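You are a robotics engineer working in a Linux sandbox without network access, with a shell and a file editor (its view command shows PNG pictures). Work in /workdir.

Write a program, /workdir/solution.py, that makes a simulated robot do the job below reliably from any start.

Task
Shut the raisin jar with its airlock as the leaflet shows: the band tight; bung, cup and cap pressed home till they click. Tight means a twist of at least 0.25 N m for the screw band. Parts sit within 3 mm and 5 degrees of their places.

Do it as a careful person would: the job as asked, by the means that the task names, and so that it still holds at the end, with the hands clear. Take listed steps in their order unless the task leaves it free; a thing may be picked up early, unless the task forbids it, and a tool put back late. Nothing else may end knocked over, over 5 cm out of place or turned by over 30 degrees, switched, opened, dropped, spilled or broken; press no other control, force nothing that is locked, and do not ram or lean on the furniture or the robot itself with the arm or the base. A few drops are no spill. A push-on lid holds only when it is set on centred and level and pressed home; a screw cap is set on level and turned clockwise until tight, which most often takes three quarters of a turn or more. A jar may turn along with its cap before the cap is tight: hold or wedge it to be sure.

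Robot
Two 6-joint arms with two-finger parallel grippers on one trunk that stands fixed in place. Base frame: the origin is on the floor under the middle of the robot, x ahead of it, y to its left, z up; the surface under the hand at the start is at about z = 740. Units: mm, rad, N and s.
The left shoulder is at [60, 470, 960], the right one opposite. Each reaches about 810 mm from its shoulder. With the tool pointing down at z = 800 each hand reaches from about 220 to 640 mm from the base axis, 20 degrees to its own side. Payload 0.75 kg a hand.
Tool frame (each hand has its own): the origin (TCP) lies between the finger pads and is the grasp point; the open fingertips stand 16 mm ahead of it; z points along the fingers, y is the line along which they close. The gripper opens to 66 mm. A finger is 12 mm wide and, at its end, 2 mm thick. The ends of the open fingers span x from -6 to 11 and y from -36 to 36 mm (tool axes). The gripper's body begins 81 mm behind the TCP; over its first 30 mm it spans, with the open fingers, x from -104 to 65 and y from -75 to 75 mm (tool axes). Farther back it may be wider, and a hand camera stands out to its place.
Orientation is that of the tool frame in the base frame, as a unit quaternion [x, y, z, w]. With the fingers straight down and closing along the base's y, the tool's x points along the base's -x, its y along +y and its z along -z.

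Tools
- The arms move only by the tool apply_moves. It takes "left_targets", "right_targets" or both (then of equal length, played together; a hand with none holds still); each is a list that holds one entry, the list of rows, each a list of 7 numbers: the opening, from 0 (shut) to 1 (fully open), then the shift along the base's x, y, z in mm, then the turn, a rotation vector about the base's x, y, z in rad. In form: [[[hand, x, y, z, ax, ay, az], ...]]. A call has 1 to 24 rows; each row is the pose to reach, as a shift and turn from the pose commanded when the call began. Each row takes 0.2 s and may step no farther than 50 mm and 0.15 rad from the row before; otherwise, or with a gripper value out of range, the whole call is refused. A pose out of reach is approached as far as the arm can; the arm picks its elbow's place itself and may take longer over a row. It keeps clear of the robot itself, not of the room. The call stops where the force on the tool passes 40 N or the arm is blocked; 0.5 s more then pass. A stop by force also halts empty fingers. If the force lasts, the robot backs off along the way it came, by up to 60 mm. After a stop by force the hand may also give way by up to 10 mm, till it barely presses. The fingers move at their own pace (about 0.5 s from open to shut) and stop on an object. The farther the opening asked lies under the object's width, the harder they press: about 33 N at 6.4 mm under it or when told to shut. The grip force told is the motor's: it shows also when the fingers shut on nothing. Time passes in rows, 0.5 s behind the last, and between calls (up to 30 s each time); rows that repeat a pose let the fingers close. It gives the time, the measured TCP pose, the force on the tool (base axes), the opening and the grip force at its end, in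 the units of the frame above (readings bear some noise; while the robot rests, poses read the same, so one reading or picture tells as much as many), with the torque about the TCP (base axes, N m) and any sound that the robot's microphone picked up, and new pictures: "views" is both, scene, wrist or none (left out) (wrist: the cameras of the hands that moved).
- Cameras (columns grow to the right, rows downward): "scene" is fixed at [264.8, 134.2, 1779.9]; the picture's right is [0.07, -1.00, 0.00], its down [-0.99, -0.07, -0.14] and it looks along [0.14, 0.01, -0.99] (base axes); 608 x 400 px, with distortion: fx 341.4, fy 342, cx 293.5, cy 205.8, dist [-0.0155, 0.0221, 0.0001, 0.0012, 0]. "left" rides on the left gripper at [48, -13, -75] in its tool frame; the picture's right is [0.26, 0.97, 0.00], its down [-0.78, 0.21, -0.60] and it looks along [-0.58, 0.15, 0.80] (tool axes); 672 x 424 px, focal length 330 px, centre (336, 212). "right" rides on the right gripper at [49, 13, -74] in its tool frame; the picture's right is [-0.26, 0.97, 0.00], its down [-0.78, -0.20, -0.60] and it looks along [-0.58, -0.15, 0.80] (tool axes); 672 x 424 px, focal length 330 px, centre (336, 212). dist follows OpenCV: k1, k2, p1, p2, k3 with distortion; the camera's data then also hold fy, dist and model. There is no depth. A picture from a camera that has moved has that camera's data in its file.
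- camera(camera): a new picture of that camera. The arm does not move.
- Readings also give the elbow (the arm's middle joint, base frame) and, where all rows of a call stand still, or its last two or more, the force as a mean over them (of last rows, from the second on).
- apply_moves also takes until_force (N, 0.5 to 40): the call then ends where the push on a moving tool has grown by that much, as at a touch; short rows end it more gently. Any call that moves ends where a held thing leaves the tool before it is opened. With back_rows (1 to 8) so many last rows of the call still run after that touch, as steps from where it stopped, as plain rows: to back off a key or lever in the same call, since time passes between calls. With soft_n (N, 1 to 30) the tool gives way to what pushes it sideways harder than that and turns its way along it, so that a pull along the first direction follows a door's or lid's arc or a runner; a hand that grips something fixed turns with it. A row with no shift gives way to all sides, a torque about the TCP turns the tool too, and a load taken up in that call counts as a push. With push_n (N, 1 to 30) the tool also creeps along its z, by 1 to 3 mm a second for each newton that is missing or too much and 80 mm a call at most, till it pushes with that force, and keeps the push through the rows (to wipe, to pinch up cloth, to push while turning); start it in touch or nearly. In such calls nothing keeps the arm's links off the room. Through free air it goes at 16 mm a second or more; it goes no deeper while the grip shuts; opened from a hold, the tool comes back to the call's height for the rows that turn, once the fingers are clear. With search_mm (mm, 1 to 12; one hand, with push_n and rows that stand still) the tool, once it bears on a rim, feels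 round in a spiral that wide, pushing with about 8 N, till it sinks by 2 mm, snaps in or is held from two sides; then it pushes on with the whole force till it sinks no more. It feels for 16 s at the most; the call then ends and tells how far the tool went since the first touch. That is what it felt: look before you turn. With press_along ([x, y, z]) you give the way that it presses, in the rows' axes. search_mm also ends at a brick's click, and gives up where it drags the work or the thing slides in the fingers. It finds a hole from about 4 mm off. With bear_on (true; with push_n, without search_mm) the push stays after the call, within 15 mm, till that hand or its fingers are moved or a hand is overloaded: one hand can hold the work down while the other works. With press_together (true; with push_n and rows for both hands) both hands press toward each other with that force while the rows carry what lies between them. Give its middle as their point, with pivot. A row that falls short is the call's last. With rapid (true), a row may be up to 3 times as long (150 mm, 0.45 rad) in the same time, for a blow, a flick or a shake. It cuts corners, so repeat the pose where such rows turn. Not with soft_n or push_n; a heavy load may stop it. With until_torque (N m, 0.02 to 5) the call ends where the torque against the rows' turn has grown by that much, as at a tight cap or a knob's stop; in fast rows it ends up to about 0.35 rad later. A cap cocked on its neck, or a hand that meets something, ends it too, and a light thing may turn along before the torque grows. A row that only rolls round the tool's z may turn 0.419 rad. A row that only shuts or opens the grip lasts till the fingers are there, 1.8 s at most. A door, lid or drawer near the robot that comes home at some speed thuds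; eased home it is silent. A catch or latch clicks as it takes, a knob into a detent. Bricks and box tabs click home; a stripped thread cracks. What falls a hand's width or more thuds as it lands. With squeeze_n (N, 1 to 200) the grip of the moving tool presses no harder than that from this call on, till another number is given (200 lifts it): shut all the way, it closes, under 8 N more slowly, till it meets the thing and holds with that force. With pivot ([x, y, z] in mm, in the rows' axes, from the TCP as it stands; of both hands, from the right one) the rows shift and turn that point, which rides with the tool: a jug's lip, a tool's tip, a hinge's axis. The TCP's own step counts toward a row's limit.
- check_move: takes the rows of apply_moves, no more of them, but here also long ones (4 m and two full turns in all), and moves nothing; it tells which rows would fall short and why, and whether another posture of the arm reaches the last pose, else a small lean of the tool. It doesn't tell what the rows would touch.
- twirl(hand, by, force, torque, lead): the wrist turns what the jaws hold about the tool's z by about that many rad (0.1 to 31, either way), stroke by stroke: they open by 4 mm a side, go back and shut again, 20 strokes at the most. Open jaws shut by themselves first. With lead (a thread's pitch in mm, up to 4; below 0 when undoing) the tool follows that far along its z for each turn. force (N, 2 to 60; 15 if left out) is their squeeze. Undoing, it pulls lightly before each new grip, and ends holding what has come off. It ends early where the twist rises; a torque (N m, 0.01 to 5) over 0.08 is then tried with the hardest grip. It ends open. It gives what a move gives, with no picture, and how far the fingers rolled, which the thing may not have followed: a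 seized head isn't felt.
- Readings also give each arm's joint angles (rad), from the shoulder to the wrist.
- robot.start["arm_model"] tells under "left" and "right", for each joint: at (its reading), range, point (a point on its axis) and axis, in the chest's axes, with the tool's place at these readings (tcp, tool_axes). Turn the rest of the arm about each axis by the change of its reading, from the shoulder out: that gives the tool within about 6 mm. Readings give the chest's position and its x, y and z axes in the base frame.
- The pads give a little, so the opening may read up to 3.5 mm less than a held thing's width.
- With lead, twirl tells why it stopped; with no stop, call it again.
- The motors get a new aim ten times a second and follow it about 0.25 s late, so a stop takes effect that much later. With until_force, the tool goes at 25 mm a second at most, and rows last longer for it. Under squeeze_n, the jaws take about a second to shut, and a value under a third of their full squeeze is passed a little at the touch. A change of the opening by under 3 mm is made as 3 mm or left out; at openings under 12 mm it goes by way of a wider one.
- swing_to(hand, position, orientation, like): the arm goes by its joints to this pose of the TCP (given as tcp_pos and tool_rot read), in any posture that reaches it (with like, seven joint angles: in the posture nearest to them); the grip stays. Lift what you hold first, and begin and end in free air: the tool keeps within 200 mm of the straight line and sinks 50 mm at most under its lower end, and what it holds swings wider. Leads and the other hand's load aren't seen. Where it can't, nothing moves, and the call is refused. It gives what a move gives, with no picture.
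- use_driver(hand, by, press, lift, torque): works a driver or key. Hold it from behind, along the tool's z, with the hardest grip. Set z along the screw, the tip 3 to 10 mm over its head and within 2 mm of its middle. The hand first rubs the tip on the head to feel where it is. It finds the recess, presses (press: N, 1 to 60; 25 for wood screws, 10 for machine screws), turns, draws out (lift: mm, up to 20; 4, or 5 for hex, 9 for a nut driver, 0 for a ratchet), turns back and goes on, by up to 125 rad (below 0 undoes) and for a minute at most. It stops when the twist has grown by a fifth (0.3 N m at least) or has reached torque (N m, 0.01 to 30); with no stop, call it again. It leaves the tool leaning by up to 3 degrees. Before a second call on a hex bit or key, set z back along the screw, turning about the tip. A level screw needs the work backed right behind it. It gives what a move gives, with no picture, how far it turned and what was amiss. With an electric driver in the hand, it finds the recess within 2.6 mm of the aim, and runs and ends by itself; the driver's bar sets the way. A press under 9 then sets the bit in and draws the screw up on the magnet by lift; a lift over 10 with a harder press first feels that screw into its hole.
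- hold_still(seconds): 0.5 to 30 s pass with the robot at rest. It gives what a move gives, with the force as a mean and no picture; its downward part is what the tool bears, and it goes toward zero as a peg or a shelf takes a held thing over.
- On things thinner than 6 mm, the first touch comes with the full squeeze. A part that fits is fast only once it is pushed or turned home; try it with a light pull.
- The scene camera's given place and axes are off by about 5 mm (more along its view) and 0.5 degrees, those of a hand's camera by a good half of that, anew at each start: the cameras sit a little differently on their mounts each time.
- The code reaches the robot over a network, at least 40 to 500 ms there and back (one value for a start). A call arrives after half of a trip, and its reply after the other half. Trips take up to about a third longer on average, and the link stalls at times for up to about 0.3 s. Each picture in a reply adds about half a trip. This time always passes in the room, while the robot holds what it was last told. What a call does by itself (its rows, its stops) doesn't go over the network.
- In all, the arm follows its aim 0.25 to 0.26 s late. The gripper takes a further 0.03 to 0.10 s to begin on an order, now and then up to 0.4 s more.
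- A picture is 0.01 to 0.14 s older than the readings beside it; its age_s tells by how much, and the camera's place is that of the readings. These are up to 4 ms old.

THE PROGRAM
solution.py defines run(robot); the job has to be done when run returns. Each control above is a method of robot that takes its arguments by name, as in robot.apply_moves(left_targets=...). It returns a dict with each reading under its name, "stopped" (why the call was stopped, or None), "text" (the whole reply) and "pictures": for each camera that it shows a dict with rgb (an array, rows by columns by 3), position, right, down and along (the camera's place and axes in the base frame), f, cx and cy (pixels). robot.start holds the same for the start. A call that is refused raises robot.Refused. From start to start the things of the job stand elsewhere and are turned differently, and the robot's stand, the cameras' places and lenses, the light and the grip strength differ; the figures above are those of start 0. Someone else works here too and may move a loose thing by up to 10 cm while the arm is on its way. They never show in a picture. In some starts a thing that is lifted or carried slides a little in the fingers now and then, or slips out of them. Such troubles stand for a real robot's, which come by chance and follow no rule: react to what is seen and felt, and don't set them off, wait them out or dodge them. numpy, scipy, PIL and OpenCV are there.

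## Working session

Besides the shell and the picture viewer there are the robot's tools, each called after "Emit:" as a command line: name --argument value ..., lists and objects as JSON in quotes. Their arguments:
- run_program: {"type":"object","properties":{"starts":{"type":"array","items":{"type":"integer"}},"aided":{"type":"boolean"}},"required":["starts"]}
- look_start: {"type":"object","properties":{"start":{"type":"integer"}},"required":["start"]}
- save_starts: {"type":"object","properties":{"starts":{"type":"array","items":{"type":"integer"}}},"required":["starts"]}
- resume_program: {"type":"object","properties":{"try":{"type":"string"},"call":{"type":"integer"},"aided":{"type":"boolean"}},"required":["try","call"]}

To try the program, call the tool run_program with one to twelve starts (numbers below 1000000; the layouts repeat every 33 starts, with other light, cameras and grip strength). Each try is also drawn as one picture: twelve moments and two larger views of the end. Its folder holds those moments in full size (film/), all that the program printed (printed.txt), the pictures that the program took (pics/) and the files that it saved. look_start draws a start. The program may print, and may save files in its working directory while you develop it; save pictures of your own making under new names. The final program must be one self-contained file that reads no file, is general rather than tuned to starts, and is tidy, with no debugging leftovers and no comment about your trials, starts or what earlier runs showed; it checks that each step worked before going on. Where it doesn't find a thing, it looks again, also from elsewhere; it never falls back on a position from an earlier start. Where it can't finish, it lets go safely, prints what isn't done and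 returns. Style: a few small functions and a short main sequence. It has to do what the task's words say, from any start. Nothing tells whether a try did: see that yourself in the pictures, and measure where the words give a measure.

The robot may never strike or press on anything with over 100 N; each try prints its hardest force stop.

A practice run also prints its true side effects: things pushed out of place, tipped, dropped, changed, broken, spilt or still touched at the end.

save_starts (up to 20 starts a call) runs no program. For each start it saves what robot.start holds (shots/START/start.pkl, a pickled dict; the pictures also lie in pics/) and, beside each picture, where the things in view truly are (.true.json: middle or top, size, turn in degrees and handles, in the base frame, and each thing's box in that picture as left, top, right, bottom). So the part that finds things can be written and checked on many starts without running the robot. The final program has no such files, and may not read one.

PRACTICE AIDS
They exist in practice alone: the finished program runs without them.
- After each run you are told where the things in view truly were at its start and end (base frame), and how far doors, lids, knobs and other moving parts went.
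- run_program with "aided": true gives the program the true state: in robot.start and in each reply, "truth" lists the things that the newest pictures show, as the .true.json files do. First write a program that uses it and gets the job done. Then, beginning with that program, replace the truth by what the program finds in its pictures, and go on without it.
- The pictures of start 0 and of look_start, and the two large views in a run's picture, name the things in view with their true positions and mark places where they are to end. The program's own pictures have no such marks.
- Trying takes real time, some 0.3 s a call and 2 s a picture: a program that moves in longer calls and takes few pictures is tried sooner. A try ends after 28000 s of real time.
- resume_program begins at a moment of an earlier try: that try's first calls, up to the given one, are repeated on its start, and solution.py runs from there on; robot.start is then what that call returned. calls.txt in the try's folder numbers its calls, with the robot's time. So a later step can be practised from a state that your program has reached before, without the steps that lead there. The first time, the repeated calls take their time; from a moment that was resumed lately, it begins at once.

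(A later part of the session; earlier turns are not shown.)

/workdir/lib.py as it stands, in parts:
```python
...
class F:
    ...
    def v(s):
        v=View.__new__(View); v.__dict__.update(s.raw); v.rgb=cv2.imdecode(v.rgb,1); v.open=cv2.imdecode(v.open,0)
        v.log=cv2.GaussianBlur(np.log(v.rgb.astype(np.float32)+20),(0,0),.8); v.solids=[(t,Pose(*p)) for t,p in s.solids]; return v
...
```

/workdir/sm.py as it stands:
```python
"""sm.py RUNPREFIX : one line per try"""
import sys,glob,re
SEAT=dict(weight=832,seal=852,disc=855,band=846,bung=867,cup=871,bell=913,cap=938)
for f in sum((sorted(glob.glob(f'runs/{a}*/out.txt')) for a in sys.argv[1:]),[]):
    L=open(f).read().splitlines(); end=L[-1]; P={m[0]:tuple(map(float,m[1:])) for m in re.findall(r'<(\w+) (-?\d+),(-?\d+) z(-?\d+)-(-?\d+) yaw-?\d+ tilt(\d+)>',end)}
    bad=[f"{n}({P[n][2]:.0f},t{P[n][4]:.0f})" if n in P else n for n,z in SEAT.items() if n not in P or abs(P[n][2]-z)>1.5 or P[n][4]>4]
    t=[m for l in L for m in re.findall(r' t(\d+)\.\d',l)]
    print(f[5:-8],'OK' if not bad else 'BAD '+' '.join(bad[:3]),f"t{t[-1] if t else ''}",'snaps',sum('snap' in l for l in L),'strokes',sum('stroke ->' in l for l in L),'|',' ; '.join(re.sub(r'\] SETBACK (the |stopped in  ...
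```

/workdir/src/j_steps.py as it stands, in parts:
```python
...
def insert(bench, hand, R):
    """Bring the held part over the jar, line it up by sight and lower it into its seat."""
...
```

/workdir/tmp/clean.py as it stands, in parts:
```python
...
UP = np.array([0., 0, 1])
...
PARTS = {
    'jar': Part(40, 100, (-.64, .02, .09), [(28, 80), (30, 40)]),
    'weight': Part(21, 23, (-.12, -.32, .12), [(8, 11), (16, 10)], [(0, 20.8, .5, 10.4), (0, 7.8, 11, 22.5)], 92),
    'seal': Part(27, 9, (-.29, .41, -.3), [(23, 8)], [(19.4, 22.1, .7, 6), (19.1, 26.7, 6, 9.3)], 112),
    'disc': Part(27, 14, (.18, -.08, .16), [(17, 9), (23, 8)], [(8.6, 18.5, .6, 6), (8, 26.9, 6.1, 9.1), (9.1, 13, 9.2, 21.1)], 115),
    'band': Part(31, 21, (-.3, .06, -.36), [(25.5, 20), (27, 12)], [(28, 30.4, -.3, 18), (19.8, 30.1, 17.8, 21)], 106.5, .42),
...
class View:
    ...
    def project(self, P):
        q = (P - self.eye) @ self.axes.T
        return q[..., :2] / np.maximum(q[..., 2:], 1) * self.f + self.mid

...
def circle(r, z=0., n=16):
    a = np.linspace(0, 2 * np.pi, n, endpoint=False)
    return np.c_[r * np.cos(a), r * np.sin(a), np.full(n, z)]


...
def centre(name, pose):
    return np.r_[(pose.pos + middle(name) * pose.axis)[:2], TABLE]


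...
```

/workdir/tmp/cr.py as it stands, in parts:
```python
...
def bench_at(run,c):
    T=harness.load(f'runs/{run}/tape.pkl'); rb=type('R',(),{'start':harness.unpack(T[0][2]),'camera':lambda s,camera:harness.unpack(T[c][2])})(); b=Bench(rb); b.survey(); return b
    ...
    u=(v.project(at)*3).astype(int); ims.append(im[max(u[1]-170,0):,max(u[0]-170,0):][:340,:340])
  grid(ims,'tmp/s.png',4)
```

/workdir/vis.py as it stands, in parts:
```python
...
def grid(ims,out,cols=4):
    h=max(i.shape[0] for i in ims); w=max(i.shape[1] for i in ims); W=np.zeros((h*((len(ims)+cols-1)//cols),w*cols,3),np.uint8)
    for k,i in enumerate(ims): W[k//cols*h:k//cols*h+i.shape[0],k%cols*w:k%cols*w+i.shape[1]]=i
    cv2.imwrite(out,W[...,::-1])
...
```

Emit:
run_program --starts '[31,72,202,221,239,266,273,61]' --aided true

```text
start 31: the program ran to its end; ended at 1057 s after 590 calls; force stops 0; side effects: none; picture: runs/041_start31/film.png
truly, at the start (base frame, mm): raisin jar middle [601.0, 272.0, 799.0], turned 153.0 degrees; stoneware weight middle [542.0, 47.0, 752.0], turned 125.0 degrees; jar seal middle [665.0, 144.0, 745.0], turned -81.0 degrees; lid disc middle [435.0, 190.0, 750.0], turned -55.0 degrees; airlock bell middle [489.0, -121.0, 755.0], turned -60.0 degrees; screw band middle [426.0, -82.0, 750.0], turned -90.0 degrees; bored bung middle [540.0, 126.0, 749.0], turned -136.0 degrees; airlock cup middle [673.0, -64.0, 756.0], turned 135.0 degrees; vent cap middle [430.0, 26.0, 746.0], turned 111.0 degrees; airlock block middle [590.0, -70.0, 750.0], turned -90.0 degrees; dried starter pack middle [385.0, 375.0, 748.0], turned -4.0 degrees; salt pack middle [495.0, 375.0, 748.0], turned 5.0 degrees
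truly, at the end (base frame, mm): raisin jar middle [480.0, 250.0, 799.0], turned 114.0 degrees; stoneware weight middle [481.0, 250.0, 844.0], turned 116.0 degrees; lid disc middle [481.0, 249.0, 866.0], turned -137.0 degrees; airlock bell middle [489.0, -121.0, 755.0], turned -60.0 degrees; screw band middle [480.0, 250.0, 857.0], turned 119.0 degrees; bored bung middle [481.0, 249.0, 876.0], turned -141.0 degrees; airlock cup middle [682.0, -55.0, 756.0], turned 44.0 degrees; vent cap middle [430.0, 26.0, 746.0], turned 111.0 degrees; mill deck middle [540.0, -492.0, 758.0], turned -90.0 degrees; deck rest middle [540.0, -492.0, 746.0], turned -90.0 degrees; notched side panel middle [664.0, -502.0, 783.0], turned -90.0 degrees
truly, parts that move: brown mailer right front ear turns from 90 (shut) to 0 (open) degrees: -0 at the start, -0 to -0 on the way, -0 at the end; brown mailer front wall turns from 90 (shut) to 0 (open) degrees: 0 at the start, 0 to 0 on the way, 0 at the end; brown mailer right outer wall turns from 90 (shut) to 0 (open) degrees: -0 at the start, -0 to -0 on the way, -0 at the end; brown mailer right wall top turns from 90 (shut) to 0 (open) degrees: -0 at the start, -0 to -0 on the way, -0 at the end; brown mailer right inner wall turns from 90 (shut) to 0 (open) degrees: -0 at the start, -0 to -0 on the way, -0 at the end; brown mailer left front ear turns from 90 (shut) to 0 (open) degrees: -0 at the start, -0 to -0 on the way, -0 at the end; brown mailer left outer wall turns from 90 (shut) to 0 (open) degrees: -0 at the start, -0 to -0 on the way, -0 at the end; brown mailer right back ear turns from 90 (shut) to 0 (open) degrees: 0 at the start, 0 to 0 on the way, 0 at the end
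the jar is not where it was
the cup cannot be reached
the cup is no longer there
the cup cannot be reached
the cup cannot be reached
the cup cannot be reached
the cup cannot be reached
the cup cannot be reached
the cup cannot be reached
Not done: cup, bell, cap

start 72: the program ran to its end; ended at 642 s after 200 calls; force stops 0; side effects: none; picture: runs/041_start72/film.png
truly, at the start (base frame, mm): raisin jar middle [485.0, 119.0, 799.0], turned -158.0 degrees; stoneware weight middle [404.0, 302.0, 752.0], turned 63.0 degrees; jar seal middle [485.0, 245.0, 745.0], turned -38.0 degrees; lid disc middle [601.0, 131.0, 750.0], turned -8.0 degrees; airlock bell middle [341.0, -88.0, 755.0], turned 160.0 degrees; screw band middle [423.0, -131.0, 750.0], turned 96.0 degrees; bored bung middle [414.0, 200.0, 749.0], turned -176.0 degrees; airlock cup middle [561.0, 17.0, 756.0], turned -28.0 degrees; vent cap middle [340.0, 58.0, 746.0], turned 57.0 degrees; airlock block middle [590.0, -70.0, 750.0], turned -90.0 degrees; dried starter pack middle [385.0, 375.0, 748.0], turned -4.0 degrees; salt pack middle [495.0, 375.0, 748.0], turned 5.0 degrees; brown mailer right inner wall middle [451.0, 479.0, 741.0], turned to -0.0 degrees (shut 90.0, open 0.0); brown mailer right wall top middle [451.0, 512.0, 741.0], turned to -0.0 degrees (shut 90.0, open 0.0); malt tin middle [595.0, 380.0, 748.0], turned -90.0 degrees
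truly, at the end (base frame, mm): raisin jar middle [486.0, 119.0, 799.0], turned -158.0 degrees; stoneware weight middle [487.0, 120.0, 844.0], turned 75.0 degrees; jar seal middle [487.0, 120.0, 857.0], turned -50.0 degrees; lid disc middle [601.0, 131.0, 750.0], turned -8.0 degrees; airlock bell middle [341.0, -88.0, 755.0], turned 160.0 degrees; screw band middle [423.0, -131.0, 750.0], turned 96.0 degrees; bored bung middle [414.0, 200.0, 749.0], turned -176.0 degrees; airlock cup middle [561.0, 17.0, 756.0], turned -28.0 degrees; vent cap middle [340.0, 58.0, 746.0], turned 57.0 degrees; mill deck middle [540.0, -492.0, 758.0], turned -90.0 degrees; deck rest middle [540.0, -492.0, 746.0], turned -90.0 degrees; notched side panel middle [664.0, -502.0, 783.0], turned -90.0 degrees
truly, parts that move: brown mailer right inner wall turns from 90 (shut) to 0 (open) degrees: -0 at the start, -0 to -0 on the way, -0 at the end; brown mailer right wall top turns from 90 (shut) to 0 (open) degrees: -0 at the start, -0 to -0 on the way, -0 at the end; brown mailer right front ear turns from 90 (shut) to 0 (open) degrees: -0 at the start, -0 to -0 on the way, -0 at the end; brown mailer front wall turns from 90 (shut) to 0 (open) degrees: 0 at the start, 0 to 0 on the way, 0 at the end; brown mailer right outer wall turns from 90 (shut) to 0 (open) degrees: -0 at the start, -0 to -0 on the way, -0 at the end; brown mailer left front ear turns from 90 (shut) to 0 (open) degrees: -0 at the start, -0 to -0 on the way, -0 at the end; brown mailer right back ear turns from 90 (shut) to 0 (open) degrees: 0 at the start, 0 to 0 on the way, 0 at the end; brown mailer right lid wing turns from 90 (shut) to 0 (open) degrees: 0 at the start, 0 to 0 on the way, 0 at the end
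the cup is not where it seemed to be
the cup is not where it seemed to be
the cup is not where it seemed to be
the cup is not where it seemed to be
the cup is not where it seemed to be
the cup is not where it seemed to be
the cup is not where it seemed to be
the disc cannot be reached
Not done: disc, band, bung, cup, bell, cap

start 202: the program ran to its end; ended at 1242 s after 710 calls; force stops 0; side effects: none; picture: runs/041_start202/film.png
truly, at the start (base frame, mm): raisin jar middle [566.0, 27.0, 799.0], turned -55.0 degrees; stoneware weight middle [424.0, 40.0, 752.0], turned -6.0 degrees; jar seal middle [413.0, -56.0, 745.0], turned -77.0 degrees; lid disc middle [353.0, 129.0, 750.0], turned 27.0 degrees; airlock bell middle [584.0, 160.0, 755.0], turned 15.0 degrees; screw band middle [308.0, -60.0, 750.0], turned -29.0 degrees; bored bung middle [296.0, 47.0, 749.0], turned -32.0 degrees; airlock cup middle [308.0, -139.0, 756.0], turned -5.0 degrees; vent cap middle [469.0, -128.0, 746.0], turned 75.0 degrees; airlock block middle [540.0, -70.0, 750.0], turned -90.0 degrees; dried starter pack middle [335.0, 375.0, 748.0], turned -4.0 degrees; salt pack middle [445.0, 375.0, 748.0], turned 5.0 degrees; malt tin middle [545.0, 380.0, 748.0], turned -90.0 degrees; brown mailer right inner wall middle [401.0, 479.0, 741.0], turned to -0.0 degrees (shut 90.0, open 0.0); brown mailer right wall top middle [401.0, 512.0, 741.0], turned to -0.0 degrees (shut 90.0, open 0.0); leaflet middle [755.0, 139.0, 873.0], turned -96.0 degrees
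truly, at the end (base frame, mm): raisin jar middle [457.0, 175.0, 799.0], turned -107.0 degrees; stoneware weight middle [458.0, 174.0, 844.0], turned -43.0 degrees; lid disc middle [458.0, 175.0, 866.0], turned 0.0 degrees; airlock bell middle [459.0, 176.0, 928.0], turned 57.0 degrees; screw band middle [457.0, 175.0, 857.0], turned 120.0 degrees; bored bung middle [458.0, 175.0, 876.0], turned -5.0 degrees; airlock cup middle [458.0, 175.0, 909.0], turned 84.0 degrees; vent cap middle [458.0, 175.0, 944.0], turned 69.0 degrees; mill deck middle [490.0, -493.0, 758.0], turned -90.0 degrees; deck rest middle [490.0, -493.0, 746.0], turned -90.0 degrees; notched side panel middle [614.0, -502.0, 783.0], turned -90.0 degrees; plain back panel middle [650.0, -502.0, 783.0], turned -90.0 degrees
truly, parts that move: brown mailer right inner wall turns from 90 (shut) to 0 (open) degrees: -0 at the start, -0 to -0 on the way, -0 at the end; brown mailer right wall top turns from 90 (shut) to 0 (open) degrees: -0 at the start, -0 to -0 on the way, -0 at the end; brown mailer right front ear turns from 90 (shut) to 0 (open) degrees: -0 at the start, -0 to -0 on the way, -0 at the end; brown mailer right outer wall turns from 90 (shut) to 0 (open) degrees: -0 at the start, -0 to -0 on the way, -0 at the end; brown mailer front wall turns from 90 (shut) to 0 (open) degrees: 0 at the start, 0 to 0 on the way, 0 at the end; brown mailer right back ear turns from 90 (shut) to 0 (open) degrees: 0 at the start, 0 to 0 on the way, 0 at the end; brown mailer left front ear turns from 90 (shut) to 0 (open) degrees: -0 at the start, -0 to -0 on the way, -0 at the end; brown mailer left lid wing turns from 90 (shut) to 0 (open) degrees: 0 at the start, 0 to 0 on the way, 0 at the end

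start 221: the program ran to its end; ended at 1103 s after 633 calls; force stops 0; side effects: none; picture: runs/041_start221/film.png
truly, at the start (base frame, mm): raisin jar middle [553.0, -89.0, 799.0], turned -106.0 degrees; stoneware weight middle [378.0, -226.0, 752.0], turned 15.0 degrees; jar seal middle [506.0, 38.0, 745.0], turned -67.0 degrees; lid disc middle [593.0, 25.0, 750.0], turned 174.0 degrees; airlock bell middle [446.0, -227.0, 755.0], turned 57.0 degrees; screw band middle [454.0, -329.0, 750.0], turned 88.0 degrees; bored bung middle [353.0, -10.0, 749.0], turned -28.0 degrees; airlock cup middle [601.0, -225.0, 756.0], turned 50.0 degrees; vent cap middle [377.0, -313.0, 746.0], turned 167.0 degrees; dried starter pack middle [385.0, 175.0, 748.0], turned -4.0 degrees; salt pack middle [495.0, 175.0, 748.0], turned 5.0 degrees; brown mailer right inner wall middle [451.0, 279.0, 741.0], turned to -0.0 degrees (shut 90.0, open 0.0); malt tin middle [595.0, 180.0, 748.0], turned -90.0 degrees; brown mailer right wall top middle [451.0, 312.0, 741.0], turned to -0.0 degrees (shut 90.0, open 0.0); brown mailer right front ear middle [370.0, 358.0, 741.0], turned to -0.0 degrees (shut 90.0, open 0.0); brown mailer right outer wall middle [451.0, 346.0, 741.0], turned to -0.0 degrees (shut 90.0, open 0.0)
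truly, at the end (base frame, mm): raisin jar middle [417.0, -153.0, 799.0], turned 174.0 degrees; lid disc middle [417.0, -153.0, 866.0], turned 43.0 degrees; airlock bell middle [416.0, -155.0, 928.0], turned 54.0 degrees; screw band middle [417.0, -153.0, 857.0], turned -59.0 degrees; bored bung middle [417.0, -153.0, 876.0], turned -101.0 degrees; airlock cup middle [417.0, -153.0, 909.0], turned -148.0 degrees; vent cap middle [417.0, -153.0, 944.0], turned 151.0 degrees; brown mailer left front ear middle [370.0, 582.0, 741.0], turned to -0.0 degrees (shut 90.0, open 0.0); brown mailer front wall middle [369.0, 470.0, 741.0], turned to 0.0 degrees (shut 90.0, open 0.0); brown mailer left outer wall middle [451.0, 594.0, 741.0], turned to -0.0 degrees (shut 90.0, open 0.0); brown mailer left wall top middle [451.0, 628.0, 741.0], turned to -0.0 degrees (shut 90.0, open 0.0); brown mailer middle [451.0, 470.0, 741.0], turned -90.0 degrees; brown mailer left inner wall middle [451.0, 661.0, 741.0], turned to -0.0 degrees (shut 90.0, open 0.0); brown mailer right front ear middle [370.0, 358.0, 741.0], turned to -0.0 degrees (shut 90.0, open 0.0); brown mailer left back ear middle [532.0, 582.0, 741.0], turned to 0.0 degrees (shut 90.0, open 0.0); brown mailer back wall middle [533.0, 470.0, 741.0], turned to -0.0 degrees (shut 90.0, open 0.0)
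truly, parts that move: brown mailer right inner wall turns from 90 (shut) to 0 (open) degrees: -0 at the start, -0 to -0 on the way, -0 at the end; brown mailer right wall top turns from 90 (shut) to 0 (open) degrees: -0 at the start, -0 to -0 on the way, -0 at the end; brown mailer right front ear turns from 90 (shut) to 0 (open) degrees: -0 at the start, -0 to -0 on the way, -0 at the end; brown mailer right outer wall turns from 90 (shut) to 0 (open) degrees: -0 at the start, -0 to -0 on the way, -0 at the end; brown mailer left front ear turns from 90 (shut) to 0 (open) degrees: -0 at the start, -0 to -0 on the way, -0 at the end; brown mailer front wall turns from 90 (shut) to 0 (open) degrees: 0 at the start, 0 to 0 on the way, 0 at the end; brown mailer left outer wall turns from 90 (shut) to 0 (open) degrees: -0 at the start, -0 to -0 on the way, -0 at the end; brown mailer left inner wall turns from 90 (shut) to 0 (open) degrees: -0 at the start, -0 to -0 on the way, -0 at the end

start 239: the program ran to its end; ended at 1002 s after 580 calls; force stops 0; side effects: none; picture: runs/041_start239/film.png
truly, at the start (base frame, mm): raisin jar middle [625.0, 128.0, 799.0], turned -92.0 degrees; stoneware weight middle [606.0, 13.0, 752.0], turned 5.0 degrees; jar seal middle [395.0, 220.0, 745.0], turned 35.0 degrees; lid disc middle [513.0, 160.0, 750.0], turned -9.0 degrees; airlock bell middle [433.0, -180.0, 755.0], turned 61.0 degrees; screw band middle [511.0, -129.0, 750.0], turned -83.0 degrees; bored bung middle [412.0, -51.0, 749.0], turned -133.0 degrees; airlock cup middle [524.0, 22.0, 756.0], turned 97.0 degrees; vent cap middle [349.0, -138.0, 746.0], turned 78.0 degrees; dried starter pack middle [385.0, 325.0, 748.0],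 turned -4.0 degrees; salt pack middle [495.0, 325.0, 748.0], turned 5.0 degrees; airlock block middle [590.0, -120.0, 750.0], turned -90.0 degrees; malt tin middle [595.0, 330.0, 748.0], turned -90.0 degrees; brown mailer right inner wall middle [451.0, 429.0, 741.0], turned to -0.0 degrees (shut 90.0, open 0.0); brown mailer right wall top middle [451.0, 462.0, 741.0], turned to -0.0 degrees (shut 90.0, open 0.0); brown mailer right outer wall middle [451.0, 496.0, 741.0], turned to -0.0 degrees (shut 90.0, open 0.0)
truly, at the end (base frame, mm): raisin jar middle [487.0, 230.0, 799.0], turned -167.0 degrees; stoneware weight middle [487.0, 228.0, 844.0], turned 32.0 degrees; lid disc middle [487.0, 230.0, 866.0], turned -89.0 degrees; airlock bell middle [433.0, -180.0, 755.0], turned 61.0 degrees; screw band middle [487.0, 230.0, 857.0], turned 58.0 degrees; bored bung middle [487.0, 230.0, 876.0], turned -89.0 degrees; airlock cup middle [487.0, 230.0, 909.0], turned -178.0 degrees; vent cap middle [349.0, -138.0, 746.0], turned 78.0 degrees; mill deck middle [540.0, -543.0, 758.0], turned -90.0 degrees; deck rest middle [540.0, -543.0, 746.0], turned -90.0 degrees; notched side panel middle [664.0, -552.0, 783.0], turned -90.0 degrees
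truly, parts that move: brown mailer right inner wall turns from 90 (shut) to 0 (open) degrees: -0 at the start, -0 to -0 on the way, -0 at the end; brown mailer right wall top turns from 90 (shut) to 0 (open) degrees: -0 at the start, -0 to -0 on the way, -0 at the end; brown mailer right outer wall turns from 90 (shut) to 0 (open) degrees: -0 at the start, -0 to -0 on the way, -0 at the end; brown mailer right front ear turns from 90 (shut) to 0 (open) degrees: -0 at the start, -0 to -0 on the way, -0 at the end; brown mailer front wall turns from 90 (shut) to 0 (open) degrees: 0 at the start, 0 to 0 on the way, 0 at the end; brown mailer left front ear turns from 90 (shut) to 0 (open) degrees: -0 at the start, -0 to -0 on the way, -0 at the end; brown mailer left outer wall turns from 90 (shut) to 0 (open) degrees: -0 at the start, -0 to -0 on the way, -0 at the end; brown mailer left wall top turns from 90 (shut) to 0 (open) degrees: -0 at the start, -0 to -0 on the way, -0 at the end
the cup lies another way
the bell lies another way
the bell cannot be reached
the bell cannot be reached
the bell cannot be reached
the bell cannot be reached
the bell cannot be reached
the bell cannot be reached
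the bell cannot be reached
Not done: bell, cap

start 266: the program ran to its end; ended at 1352 s after 748 calls; force stops 0; side effects: none; picture: runs/041_start266/film.png
truly, at the start (base frame, mm): raisin jar middle [455.0, 49.0, 799.0], turned 17.0 degrees; stoneware weight middle [374.0, 202.0, 752.0], turned 44.0 degrees; jar seal middle [525.0, 245.0, 745.0], turned -23.0 degrees; lid disc middle [617.0, 178.0, 750.0], turned 139.0 degrees; airlock bell middle [371.0, -181.0, 755.0], turned 8.0 degrees; screw band middle [404.0, -58.0, 750.0], turned 69.0 degrees; bored bung middle [566.0, 102.0, 749.0], turned -102.0 degrees; airlock cup middle [636.0, 29.0, 756.0], turned 159.0 degrees; vent cap middle [503.0, -73.0, 746.0], turned 44.0 degrees; dried starter pack middle [385.0, 325.0, 748.0], turned -4.0 degrees; airlock block middle [590.0, -120.0, 750.0], turned -90.0 degrees; salt pack middle [495.0, 325.0, 748.0], turned 5.0 degrees; brown mailer right inner wall middle [451.0, 429.0, 741.0], turned to -0.0 degrees (shut 90.0, open 0.0); malt tin middle [595.0, 330.0, 748.0], turned -90.0 degrees
truly, at the end (base frame, mm): raisin jar middle [351.0, 119.0, 799.0], turned -31.0 degrees; lid disc middle [351.0, 120.0, 866.0], turned 77.0 degrees; airlock bell middle [351.0, 121.0, 928.0], turned 12.0 degrees; screw band middle [351.0, 119.0, 857.0], turned -148.0 degrees; bored bung middle [351.0, 120.0, 876.0], turned -116.0 degrees; airlock cup middle [351.0, 120.0, 909.0], turned -177.0 degrees; vent cap middle [351.0, 120.0, 944.0], turned 37.0 degrees; mill deck middle [540.0, -542.0, 758.0], turned -90.0 degrees; deck rest middle [540.0, -542.0, 746.0], turned -90.0 degrees; notched side panel middle [664.0, -552.0, 783.0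], turned -90.0 degrees
truly, parts that move: brown mailer right inner wall turns from 90 (shut) to 0 (open) degrees: -0 at the start, -0 to -0 on the way, -0 at the end; brown mailer right front ear turns from 90 (shut) to 0 (open) degrees: -0 at the start, -0 to -0 on the way, -0 at the end; brown mailer front wall turns from 90 (shut) to 0 (open) degrees: 0 at the start, 0 to 0 on the way, 0 at the end; brown mailer right outer wall turns from 90 (shut) to 0 (open) degrees: -0 at the start, -0 to -0 on the way, -0 at the end; brown mailer right wall top turns from 90 (shut) to 0 (open) degrees: -0 at the start, -0 to -0 on the way, -0 at the end; brown mailer left front ear turns from 90 (shut) to 0 (open) degrees: -0 at the start, -0 to -0 on the way, -0 at the end; brown mailer left outer wall turns from 90 (shut) to 0 (open) degrees: -0 at the start, -0 to -0 on the way, -0 at the end; brown mailer left wall top turns from 90 (shut) to 0 (open) degrees: -0 at the start, -0 to -0 on the way, -0 at the end
the fingers missed the bell
the bell is not where it seemed to be
the bell is not where it seemed to be

start 273: the program ran to its end; ended at 1078 s after 582 calls; force stops 0; side effects: none; picture: runs/041_start273/film.png
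truly, at the start (base frame, mm): raisin jar middle [436.0, -159.0, 799.0], turned 73.0 degrees; stoneware weight middle [495.0, -33.0, 752.0], turned -13.0 degrees; jar seal middle [300.0, 8.0, 745.0], turned -87.0 degrees; lid disc middle [548.0, -103.0, 750.0], turned 2.0 degrees; airlock bell middle [375.0, -334.0, 755.0], turned 55.0 degrees; screw band middle [337.0, -167.0, 750.0], turned -175.0 degrees; bored bung middle [555.0, -242.0, 749.0], turned 54.0 degrees; airlock cup middle [487.0, 58.0, 756.0], turned -18.0 degrees; vent cap middle [237.0, -89.0, 746.0], turned 64.0 degrees; brown mailer left back ear middle [432.0, 582.0, 741.0], turned to 0.0 degrees (shut 90.0, open 0.0); brown mailer left outer wall middle [351.0, 594.0, 741.0], turned to -0.0 degrees (shut 90.0, open 0.0); brown mailer left wall top middle [351.0, 628.0, 741.0], turned to -0.0 degrees (shut 90.0, open 0.0); brown mailer left inner wall middle [351.0, 661.0, 741.0], turned to -0.0 degrees (shut 90.0, open 0.0); brown mailer left lid wing middle [513.0, 574.0, 741.0], turned to 0.0 degrees (shut 90.0, open 0.0); brown mailer back wall middle [433.0, 470.0, 741.0], turned to -0.0 degrees (shut 90.0, open 0.0); brown mailer middle [351.0, 470.0, 741.0], turned -90.0 degrees
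truly, at the end (base frame, mm): raisin jar middle [425.0, -166.0, 799.0], turned 36.0 degrees; stoneware weight middle [426.0, -165.0, 844.0], turned 6.0 degrees; lid disc middle [425.0, -165.0, 866.0], turned -88.0 degrees; airlock bell middle [426.0, -165.0, 928.0], turned -131.0 degrees; screw band middle [425.0, -166.0, 857.0], turned -31.0 degrees; bored bung middle [425.0, -165.0, 876.0], turned -12.0 degrees; airlock cup middle [425.0, -165.0, 909.0], turned 103.0 degrees; vent cap middle [237.0, -89.0, 746.0], turned 64.0 degrees; mill deck middle [440.0, -693.0, 758.0], turned -90.0 degrees; deck rest middle [440.0, -693.0, 746.0], turned -90.0 degrees; notched side panel middle [564.0, -702.0, 783.0], turned -90.0 degrees; plain back panel middle [600.0, -702.0, 783.0], turned -90.0 degrees; panel rack middle [600.0, -702.0, 750.0], turned -90.0 degrees; notched side panel middle [636.0, -702.0, 783.0], turned -90.0 degrees; airlock block middle [490.0, -270.0, 750.0], turned -90.0 degrees
truly, parts that move: brown mailer left back ear turns from 90 (shut) to 0 (open) degrees: 0 at the start, 0 to 0 on the way, 0 at the end; brown mailer left outer wall turns from 90 (shut) to 0 (open) degrees: -0 at the start, -0 to -0 on the way, -0 at the end; brown mailer left wall top turns from 90 (shut) to 0 (open) degrees: -0 at the start, -0 to -0 on the way, -0 at the end; brown mailer left inner wall turns from 90 (shut) to 0 (open) degrees: -0 at the start, -0 to -0 on the way, -0 at the end; brown mailer left lid wing turns from 90 (shut) to 0 (open) degrees: 0 at the start, 0 to 0 on the way, 0 at the end; brown mailer back wall turns from 90 (shut) to 0 (open) degrees: -0 at the start, -0 to -0 on the way, -0 at the end; brown mailer front wall turns from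 90 (shut) to 0 (open) degrees: 0 at the start, 0 to 0 on the way, 0 at the end; brown mailer lid turns from 90 (shut) to 0 (open) degrees: -0 at the start, -0 to -0 on the way, -0 at the end
the cap cannot be reached
the cap cannot be reached
the cap cannot be reached
the cap cannot be reached
the cap cannot be reached
the cap cannot be reached
the cap cannot be reached
the cap cannot be reached
Not done: cap

start 61: the program ran to its end; ended at 1224 s after 670 calls; force stops 0; side effects: none; picture: runs/041_start61/film.png
truly, at the start (base frame, mm): raisin jar middle [466.0, -51.0, 799.0], turned -153.0 degrees; stoneware weight middle [320.0, 147.0, 752.0], turned -91.0 degrees; jar seal middle [289.0, -30.0, 745.0], turned 8.0 degrees; lid disc middle [545.0, 67.0, 750.0], turned 57.0 degrees; airlock bell middle [642.0, 88.0, 755.0], turned 72.0 degrees; screw band middle [309.0, -162.0, 750.0], turned -111.0 degrees; bored bung middle [446.0, 99.0, 749.0], turned -110.0 degrees; airlock cup middle [358.0, 18.0, 756.0], turned 92.0 degrees; vent cap middle [413.0, -207.0, 746.0], turned 25.0 degrees; dried starter pack middle [335.0, 275.0, 748.0], turned -4.0 degrees; salt pack middle [445.0, 275.0, 748.0], turned 5.0 degrees; malt tin middle [545.0, 280.0, 748.0], turned -90.0 degrees; brown mailer right inner wall middle [401.0, 379.0, 741.0], turned to -0.0 degrees (shut 90.0, open 0.0); brown mailer right wall top middle [401.0, 412.0, 741.0], turned to -0.0 degrees (shut 90.0, open 0.0); airlock block middle [540.0, -170.0, 750.0], turned -90.0 degrees; brown mailer right outer wall middle [401.0, 446.0, 741.0], turned to -0.0 degrees (shut 90.0, open 0.0)
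truly, at the end (base frame, mm): raisin jar middle [331.0, 60.0, 799.0], turned -173.0 degrees; lid disc middle [330.0, 60.0, 866.0], turned 26.0 degrees; screw band middle [331.0, 60.0, 857.0], turned 66.0 degrees; bored bung middle [330.0, 60.0, 876.0], turned -133.0 degrees; airlock cup middle [330.0, 60.0, 909.0], turned 135.0 degrees; vent cap middle [330.0, 60.0, 944.0], turned 27.0 degrees; brown mailer front wall middle [319.0, 570.0, 741.0], turned to 0.0 degrees (shut 90.0, open 0.0); brown mailer right front ear middle [320.0, 458.0, 741.0], turned to -0.0 degrees (shut 90.0, open 0.0); brown mailer middle [401.0, 570.0, 741.0], turned -90.0 degrees; brown mailer right outer wall middle [401.0, 446.0, 741.0], turned to -0.0 degrees (shut 90.0, open 0.0); mill deck middle [490.0, -593.0, 758.0], turned -90.0 degrees; brown mailer right wall top middle [401.0, 412.0, 741.0], turned to -0.0 degrees (shut 90.0, open 0.0); brown mailer back wall middle [483.0, 570.0, 741.0], turned to -0.0 degrees (shut 90.0, open 0.0); brown mailer right inner wall middle [401.0, 379.0, 741.0], turned to -0.0 degrees (shut 90.0, open 0.0); brown mailer right back ear middle [482.0, 458.0, 741.0], turned to 0.0 degrees (shut 90.0, open 0.0); brown mailer lid middle [563.0, 570.0, 741.0], turned to -0.0 degrees (shut 90.0, open 0.0)
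truly, parts that move: brown mailer right inner wall turns from 90 (shut) to 0 (open) degrees: -0 at the start, -0 to -0 on the way, -0 at the end; brown mailer right wall top turns from 90 (shut) to 0 (open) degrees: -0 at the start, -0 to -0 on the way, -0 at the end; brown mailer right outer wall turns from 90 (shut) to 0 (open) degrees: -0 at the start, -0 to -0 on the way, -0 at the end; brown mailer front wall turns from 90 (shut) to 0 (open) degrees: 0 at the start, 0 to 0 on the way, 0 at the end; brown mailer right front ear turns from 90 (shut) to 0 (open) degrees: -0 at the start, -0 to -0 on the way, -0 at the end; brown mailer back wall turns from 90 (shut) to 0 (open) degrees: -0 at the start, -0 to -0 on the way, -0 at the end; brown mailer left front ear turns from 90 (shut) to 0 (open) degrees: -0 at the start, -0 to -0 on the way, -0 at the end; brown mailer left outer wall turns from 90 (shut) to 0 (open) degrees: -0 at the start, -0 to -0 on the way, -0 at the end
```

```bash
cd /workdir && python3 sm.py 041 | cut -c1-200; for s in 72; do grep "survey\|LOOK_AR\|SETB\|PICK" runs/041_start$s/out.txt | sed 's/<.*//' | cut -c1-190 | head -14; done;  grep "survey\|LOOK_AR\|SETB\|PICK" runs/041_start273/out.txt | sed 's/<.*//' | cut -c1-190 | (head -4; echo; tail -6)
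```

```text
041_start202 OK t1229 snaps 4 strokes 4 | 
041_start221 OK t1092 snaps 4 strokes 5 | 
041_start239 BAD bell(740,t0) cap(740,t0) t954 snaps 2 strokes 5 | 499 cup lies another way ; 570 bell lies another way ; 574 bell cannot be reached ; 575 bell cannot be reached ; 576 bell cannot be r
041_start266 OK t1341 snaps 3 strokes 5 | 512 fingers missed the bell ; 521 bell is not where it seemed to be ; 530 bell is not where it seemed to be
041_start273 BAD cap(740,t0) t988 snaps 2 strokes 5 | 575 cap cannot be reached ; 576 cap cannot be reached ; 577 cap cannot be reached ; 578 cap cannot be reached ; 579 cap cannot be reached ; 580 ca
041_start31 BAD cup(733,t90) bell(740,t0) cap(740,t0) t999 snaps 1 strokes 6 | 78 jar is not where it was ; 541 cup cannot be reached ; 581 cup is no longer there ; 585 cup cannot be reached ; 586 cup
041_start61 OK t1216 snaps 3 strokes 3 | 
041_start72 BAD disc(740,t0) band(740,t0) bung(740,t0) t242 snaps 0 strokes 0 | 142 cup is not where it seemed to be ; 151 cup is not where it seemed to be ; 160 cup is not where it seemed to be ; 169
[7] survey jar:0.55(12) weight:0.96(1) seal:0.97(2) disc:0.90(3) band:0.40(4) bung:0.69(4) cup:0.49(124) bell:0.46(4) cap:0.92(3) block:0.62(6) 
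[8] survey jar:0.55(13) weight:0.94(1) seal:0.98(2) disc:0.72(8) band:0.41(4) bung:0.71(4) cup:0.50(124) bell:0.47(4) cap:0.93(3) block:0.64(6) 
[9] survey jar:0.55(13) weight:0.95(1) seal:0.99(2) disc:0.73(8) band:0.41(6) bung:0.69(4) cup:0.50(124) bell:0.47(4) cap:0.92(2) block:0.65(6) 
[9] PICK weight 16 left q [-0.45, 0.67, 1.77, -0.0, 0.7, 0.59] tilt 0 yz 0 skew 0
[55] survey jar:0.77(1) seal:0.98(2) disc:0.72(8) band:0.41(4) bung:0.69(4) cup:0.50(124) bell:0.46(4) cap:0.92(3) block:0.66(5) 
[65] survey jar:0.77(1) seal:0.99(2) disc:0.72(8) band:0.41(4) bung:0.69(4) cup:0.49(124) bell:0.46(4) cap:0.93(3) block:0.65(4) 
[65] PICK seal 4.5 left q [-0.44, 0.94, 1.29, -0.0, 0.92, 0.08] tilt 0 yz 0 skew 0
[105] survey jar:0.62(2) disc:0.69(8) band:0.40(4) bung:0.69(4) cup:0.48(124) bell:0.44(4) cap:0.93(3) block:0.62(4) 
[137] survey jar:0.55(1) disc:0.69(8) band:0.39(4) bung:0.70(4) cup:0.49(124) bell:0.44(4) cap:0.92(3) block:0.60(5) 
[137] PICK cup 13 left q [-0.43, 1.21, 0.78, -0.31, 0.78, -1.14] tilt 26 yz -24 skew 15
[142] SETBACK the cup is not where it seemed to be
[146] survey jar:0.55(2) disc:0.68(8) band:0.39(4) bung:0.70(4) cup:0.48(124) bell:0.44(4) cap:0.94(3) block:0.63(4) 
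[146] PICK cup 13 left q [-0.43, 1.21, 0.78, -0.31, 0.78, -1.14] tilt 26 yz -24 skew 15
[151] SETBACK the cup is not where it seemed to be
[7] survey jar:0.58(18) weight:0.83(10) seal:0.80(13) disc:0.19(346) band:0.52(13) bung:0.28(663) cup:0.70(19) bell:0.25(15) cap:0.52(14) block:0.19(356) 
[7] LOOK_AROUND
[34] survey jar:0.57(18) weight:0.84(10) seal:0.81(11) disc:0.84(11) band:0.54(13) bung:0.29(663) cup:0.71(19) bell:0.24(15) cap:0.52(11) block:0.74(13) 
[35] survey jar:0.57(18) weight:0.85(10) seal:0.81(11) disc:0.84(11) band:0.54(13) bung:0.29(663) cup:0.71(19) bell:0.23(15) cap:0.52(11) block:0.74(13) 
```

```bash
cd /workdir && grep "survey\|LOOK_AR\|SETB\|PICK\|LEARN sight" runs/041_start239/out.txt | sed 's/<.*//' | cut -c1-170 | tail -32 | head -22;  grep "survey\|LOOK_AR\|SETB\|PICK\|SET_AS" runs/041_start31/out.txt | sed 's/<.*//' | cut -c1-170 | tail -26 | head -16
```

```text
[292] survey jar:0.51(4) band:2.00(12) bung:0.50(9) cup:0.74(13) bell:0.34(503) cap:0.86(12) block:0.60(12) 
[292] PICK band 10 left q [-0.98, 1.1, 0.94, -0.0, 1.11, 0.06] tilt 0 yz 0 skew 0
[297]   LEARN sight post [ 0.7 -4.2 -0.1  0.4 -0.3] bias [ 0.1  0.1  0.3 -0.5  1.   0.7] [ 7.8 -9.1  0.6]
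[329] survey jar:0.41(21) bung:0.51(9) cup:0.75(13) bell:0.37(503) cap:0.89(12) block:0.62(12) 
[436] survey jar:0.37(13) bung:0.49(9) cup:0.71(8) bell:0.36(503) cap:0.88(12) block:0.57(3) 
[436] PICK bung 16 left q [-0.93, 1.22, 0.69, -0.12, 0.97, 0.43] tilt 16 yz 0 skew 0
[441]   LEARN sight post [-3.3  3.6 -0.8 -0.1 -0.1] bias [ 0.   0.1  0.2 -1.1  0.1  0.7] [ 7.4 -7.1  0.3]
[471] survey jar:0.39(13) cup:0.71(8) bell:0.36(503) cap:0.86(12) block:0.58(12) 
[494] survey jar:0.39(13) cup:0.69(8) bell:0.36(503) cap:0.82(12) block:0.58(12) 
[494] PICK cup 48 left q [-0.64, 1.25, 0.75, -0.56, 0.83, 1.14] tilt 32 yz 0 skew 0
[499] SETBACK the cup lies another way
[503] survey jar:0.39(13) cup:2.00(4) bell:0.37(503) cap:0.86(12) block:0.56(12) 
[503] PICK cup 48 left q [-0.74, 1.3, 0.58, -0.08, 0.96, -2.39] tilt 18 yz -9 skew -0
[508]   LEARN sight post [-0.9  1.3  0.9  0.  -0. ] bias [-0.   0.2  0.1 -0.9  1.   1.6] [ 7.3 -7.7  0.4]
[540] survey jar:0.37(16) bell:0.35(503) cap:0.85(12) block:0.57(12) 
[565] survey jar:0.38(13) bell:0.34(503) cap:0.85(12) block:0.55(12) 
[565] PICK bell 24 left q [-0.15, 0.77, 1.62, -0.61, 0.78, -1.28] tilt 24 yz 0 skew 0
[570] SETBACK the bell lies another way
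[574] survey jar:0.39(16) bell:2.00(512) cap:0.84(12) block:0.56(12) 
[574] SETBACK the bell cannot be reached
[575] survey jar:0.37(13) bell:2.00(512) cap:0.88(12) block:0.60(12) 
[575] SETBACK the bell cannot be reached
[541] SETBACK the cup cannot be reached
[542] survey jar:0.42(15) cup:0.65(17) bell:0.28(475) cap:0.94(4) block:0.61(3) 
[542] SET_ASIDE cup
[542] PICK block 13 right q [0.57, 1.27, 0.7, 0.38, 0.71, -0.71] tilt 32 yz 0 skew 0
[569] survey jar:0.41(15) cup:0.63(17) bell:0.28(475) cap:0.94(4) block:0.60(3) 
[569] SET_ASIDE cup
[569] PICK cup 13 right q [0.54, 1.4, 0.62, 0.95, 0.36, -2.35] tilt 54 yz -43 skew -15
[581] SETBACK the cup is no longer there
[585] survey jar:0.41(17) cup:0.62(17) bell:0.28(475) cap:0.94(4) block:0.59(5) 
[585] SET_ASIDE cup
[585] SETBACK the cup cannot be reached
[586] survey jar:0.41(17) cup:0.62(17) bell:0.28(475) cap:0.94(4) block:0.59(5) 
[586] SET_ASIDE cup
[586] SETBACK the cup cannot be reached
[587] survey jar:0.41(17) cup:0.61(17) bell:0.28(475) cap:0.94(4) block:0.59(5) 
[587] SET_ASIDE cup
```

```bash
cd /workdir && cat > tmp/sc.py <<'E'
"""sc.py RUN:call ... : the survey drawn on scene pictures"""
import sys; sys.path.insert(0,'.'); sys.path.insert(0,'tmp')
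from cr import *
ims=[]
for a in sys.argv[1:]:
    run,c=a.split(':'); b=bench_at(run,int(c)); v=b.first; sc=2; im=cv2.resize(v.rgb,None,fx=sc,fy=sc,interpolation=cv2.INTER_CUBIC)
    for u in v.project(b.clutter)*sc: cv2.circle(im,tuple(map(int,u)),0,(255,0,255),-1)
    for n,p in b.things.items():
        u=tuple(map(int,v.project(centre(n,p)+UP*PARTS[n].height/2)*sc)); cv2.circle(im,u,3,(0,255,255),1); cv2.putText(im,f'{n}{p.quality:.2f}',(u[0]+8,u[1]-8),0,.42,(0,255,255))
    u=np.clip((v.project(np.array([450,50,740.]))*sc).astype(int),[380,280],[1216-380,800-280]); ims.append(im[u[1]-280:u[1]+280,u[0]-380:u[0]+380])
grid(ims,'tmp/s.png',2)
E
python3 tmp/sc.py 041_start72:7 041_start239:8 041_start273:7 041_start31:8
```

```text
Traceback (most recent call last):
  File "/workdir/tmp/sc.py", line 6, in <module>
    run,c=a.split(':'); b=bench_at(run,int(c)); v=b.first; sc=2; im=cv2.resize(v.rgb,None,fx=sc,fy=sc,interpolation=cv2.INTER_CUBIC)
                          ~~~~~~~~^^^^^^^^^^^^
  File "/workdir/tmp/cr.py", line 4, in bench_at
    T=harness.load(f'runs/{run}/tape.pkl'); rb=type('R',(),{'start':harness.unpack(T[0][2]),'camera':lambda s,camera:harness.unpack(T[c][2])})(); b=Bench(rb); b.survey(); return b
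                                                                                                                                                               ~~~~~~~~^^
  File "<string>", line 676, in survey
KeyError: 'scene'
```

View /workdir/tmp/s.png

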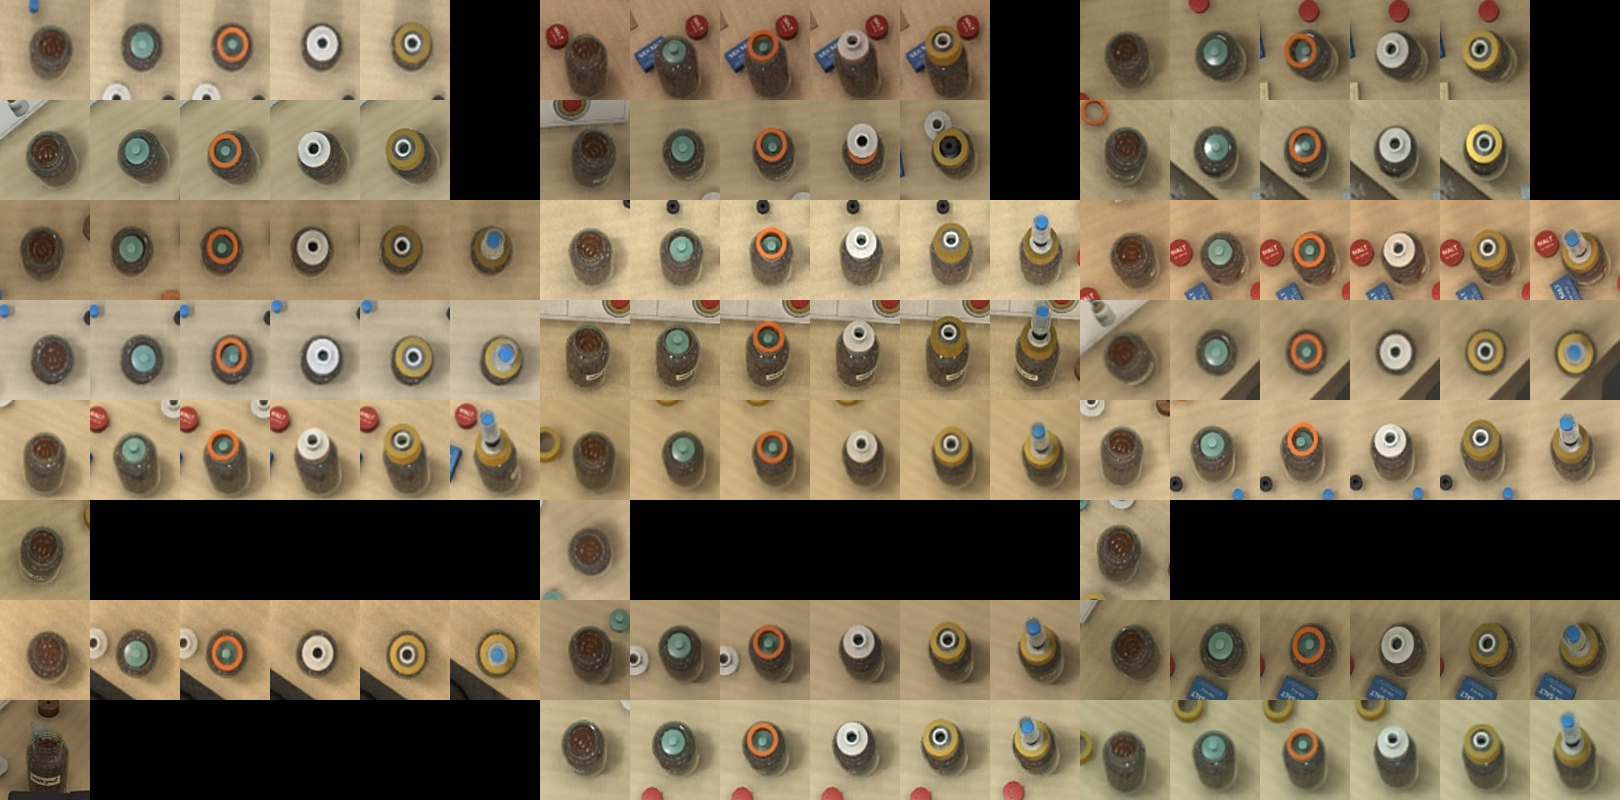

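```bash
cd /workdir && sed -i "s/^    T=harness.load(f'runs\/{run}\/tape.pkl'); rb=/    T=harness.load(f'runs\/{run}\/tape.pkl'); c=next(i for i in range(c,len(T)) if T[i][1].get('camera')=='scene'); rb=/" tmp/cr.py && python3 tmp/sc.py 041_start72:1 041_start239:1 041_start273:1 041_start31:1 && echo done
```

```text
done
```

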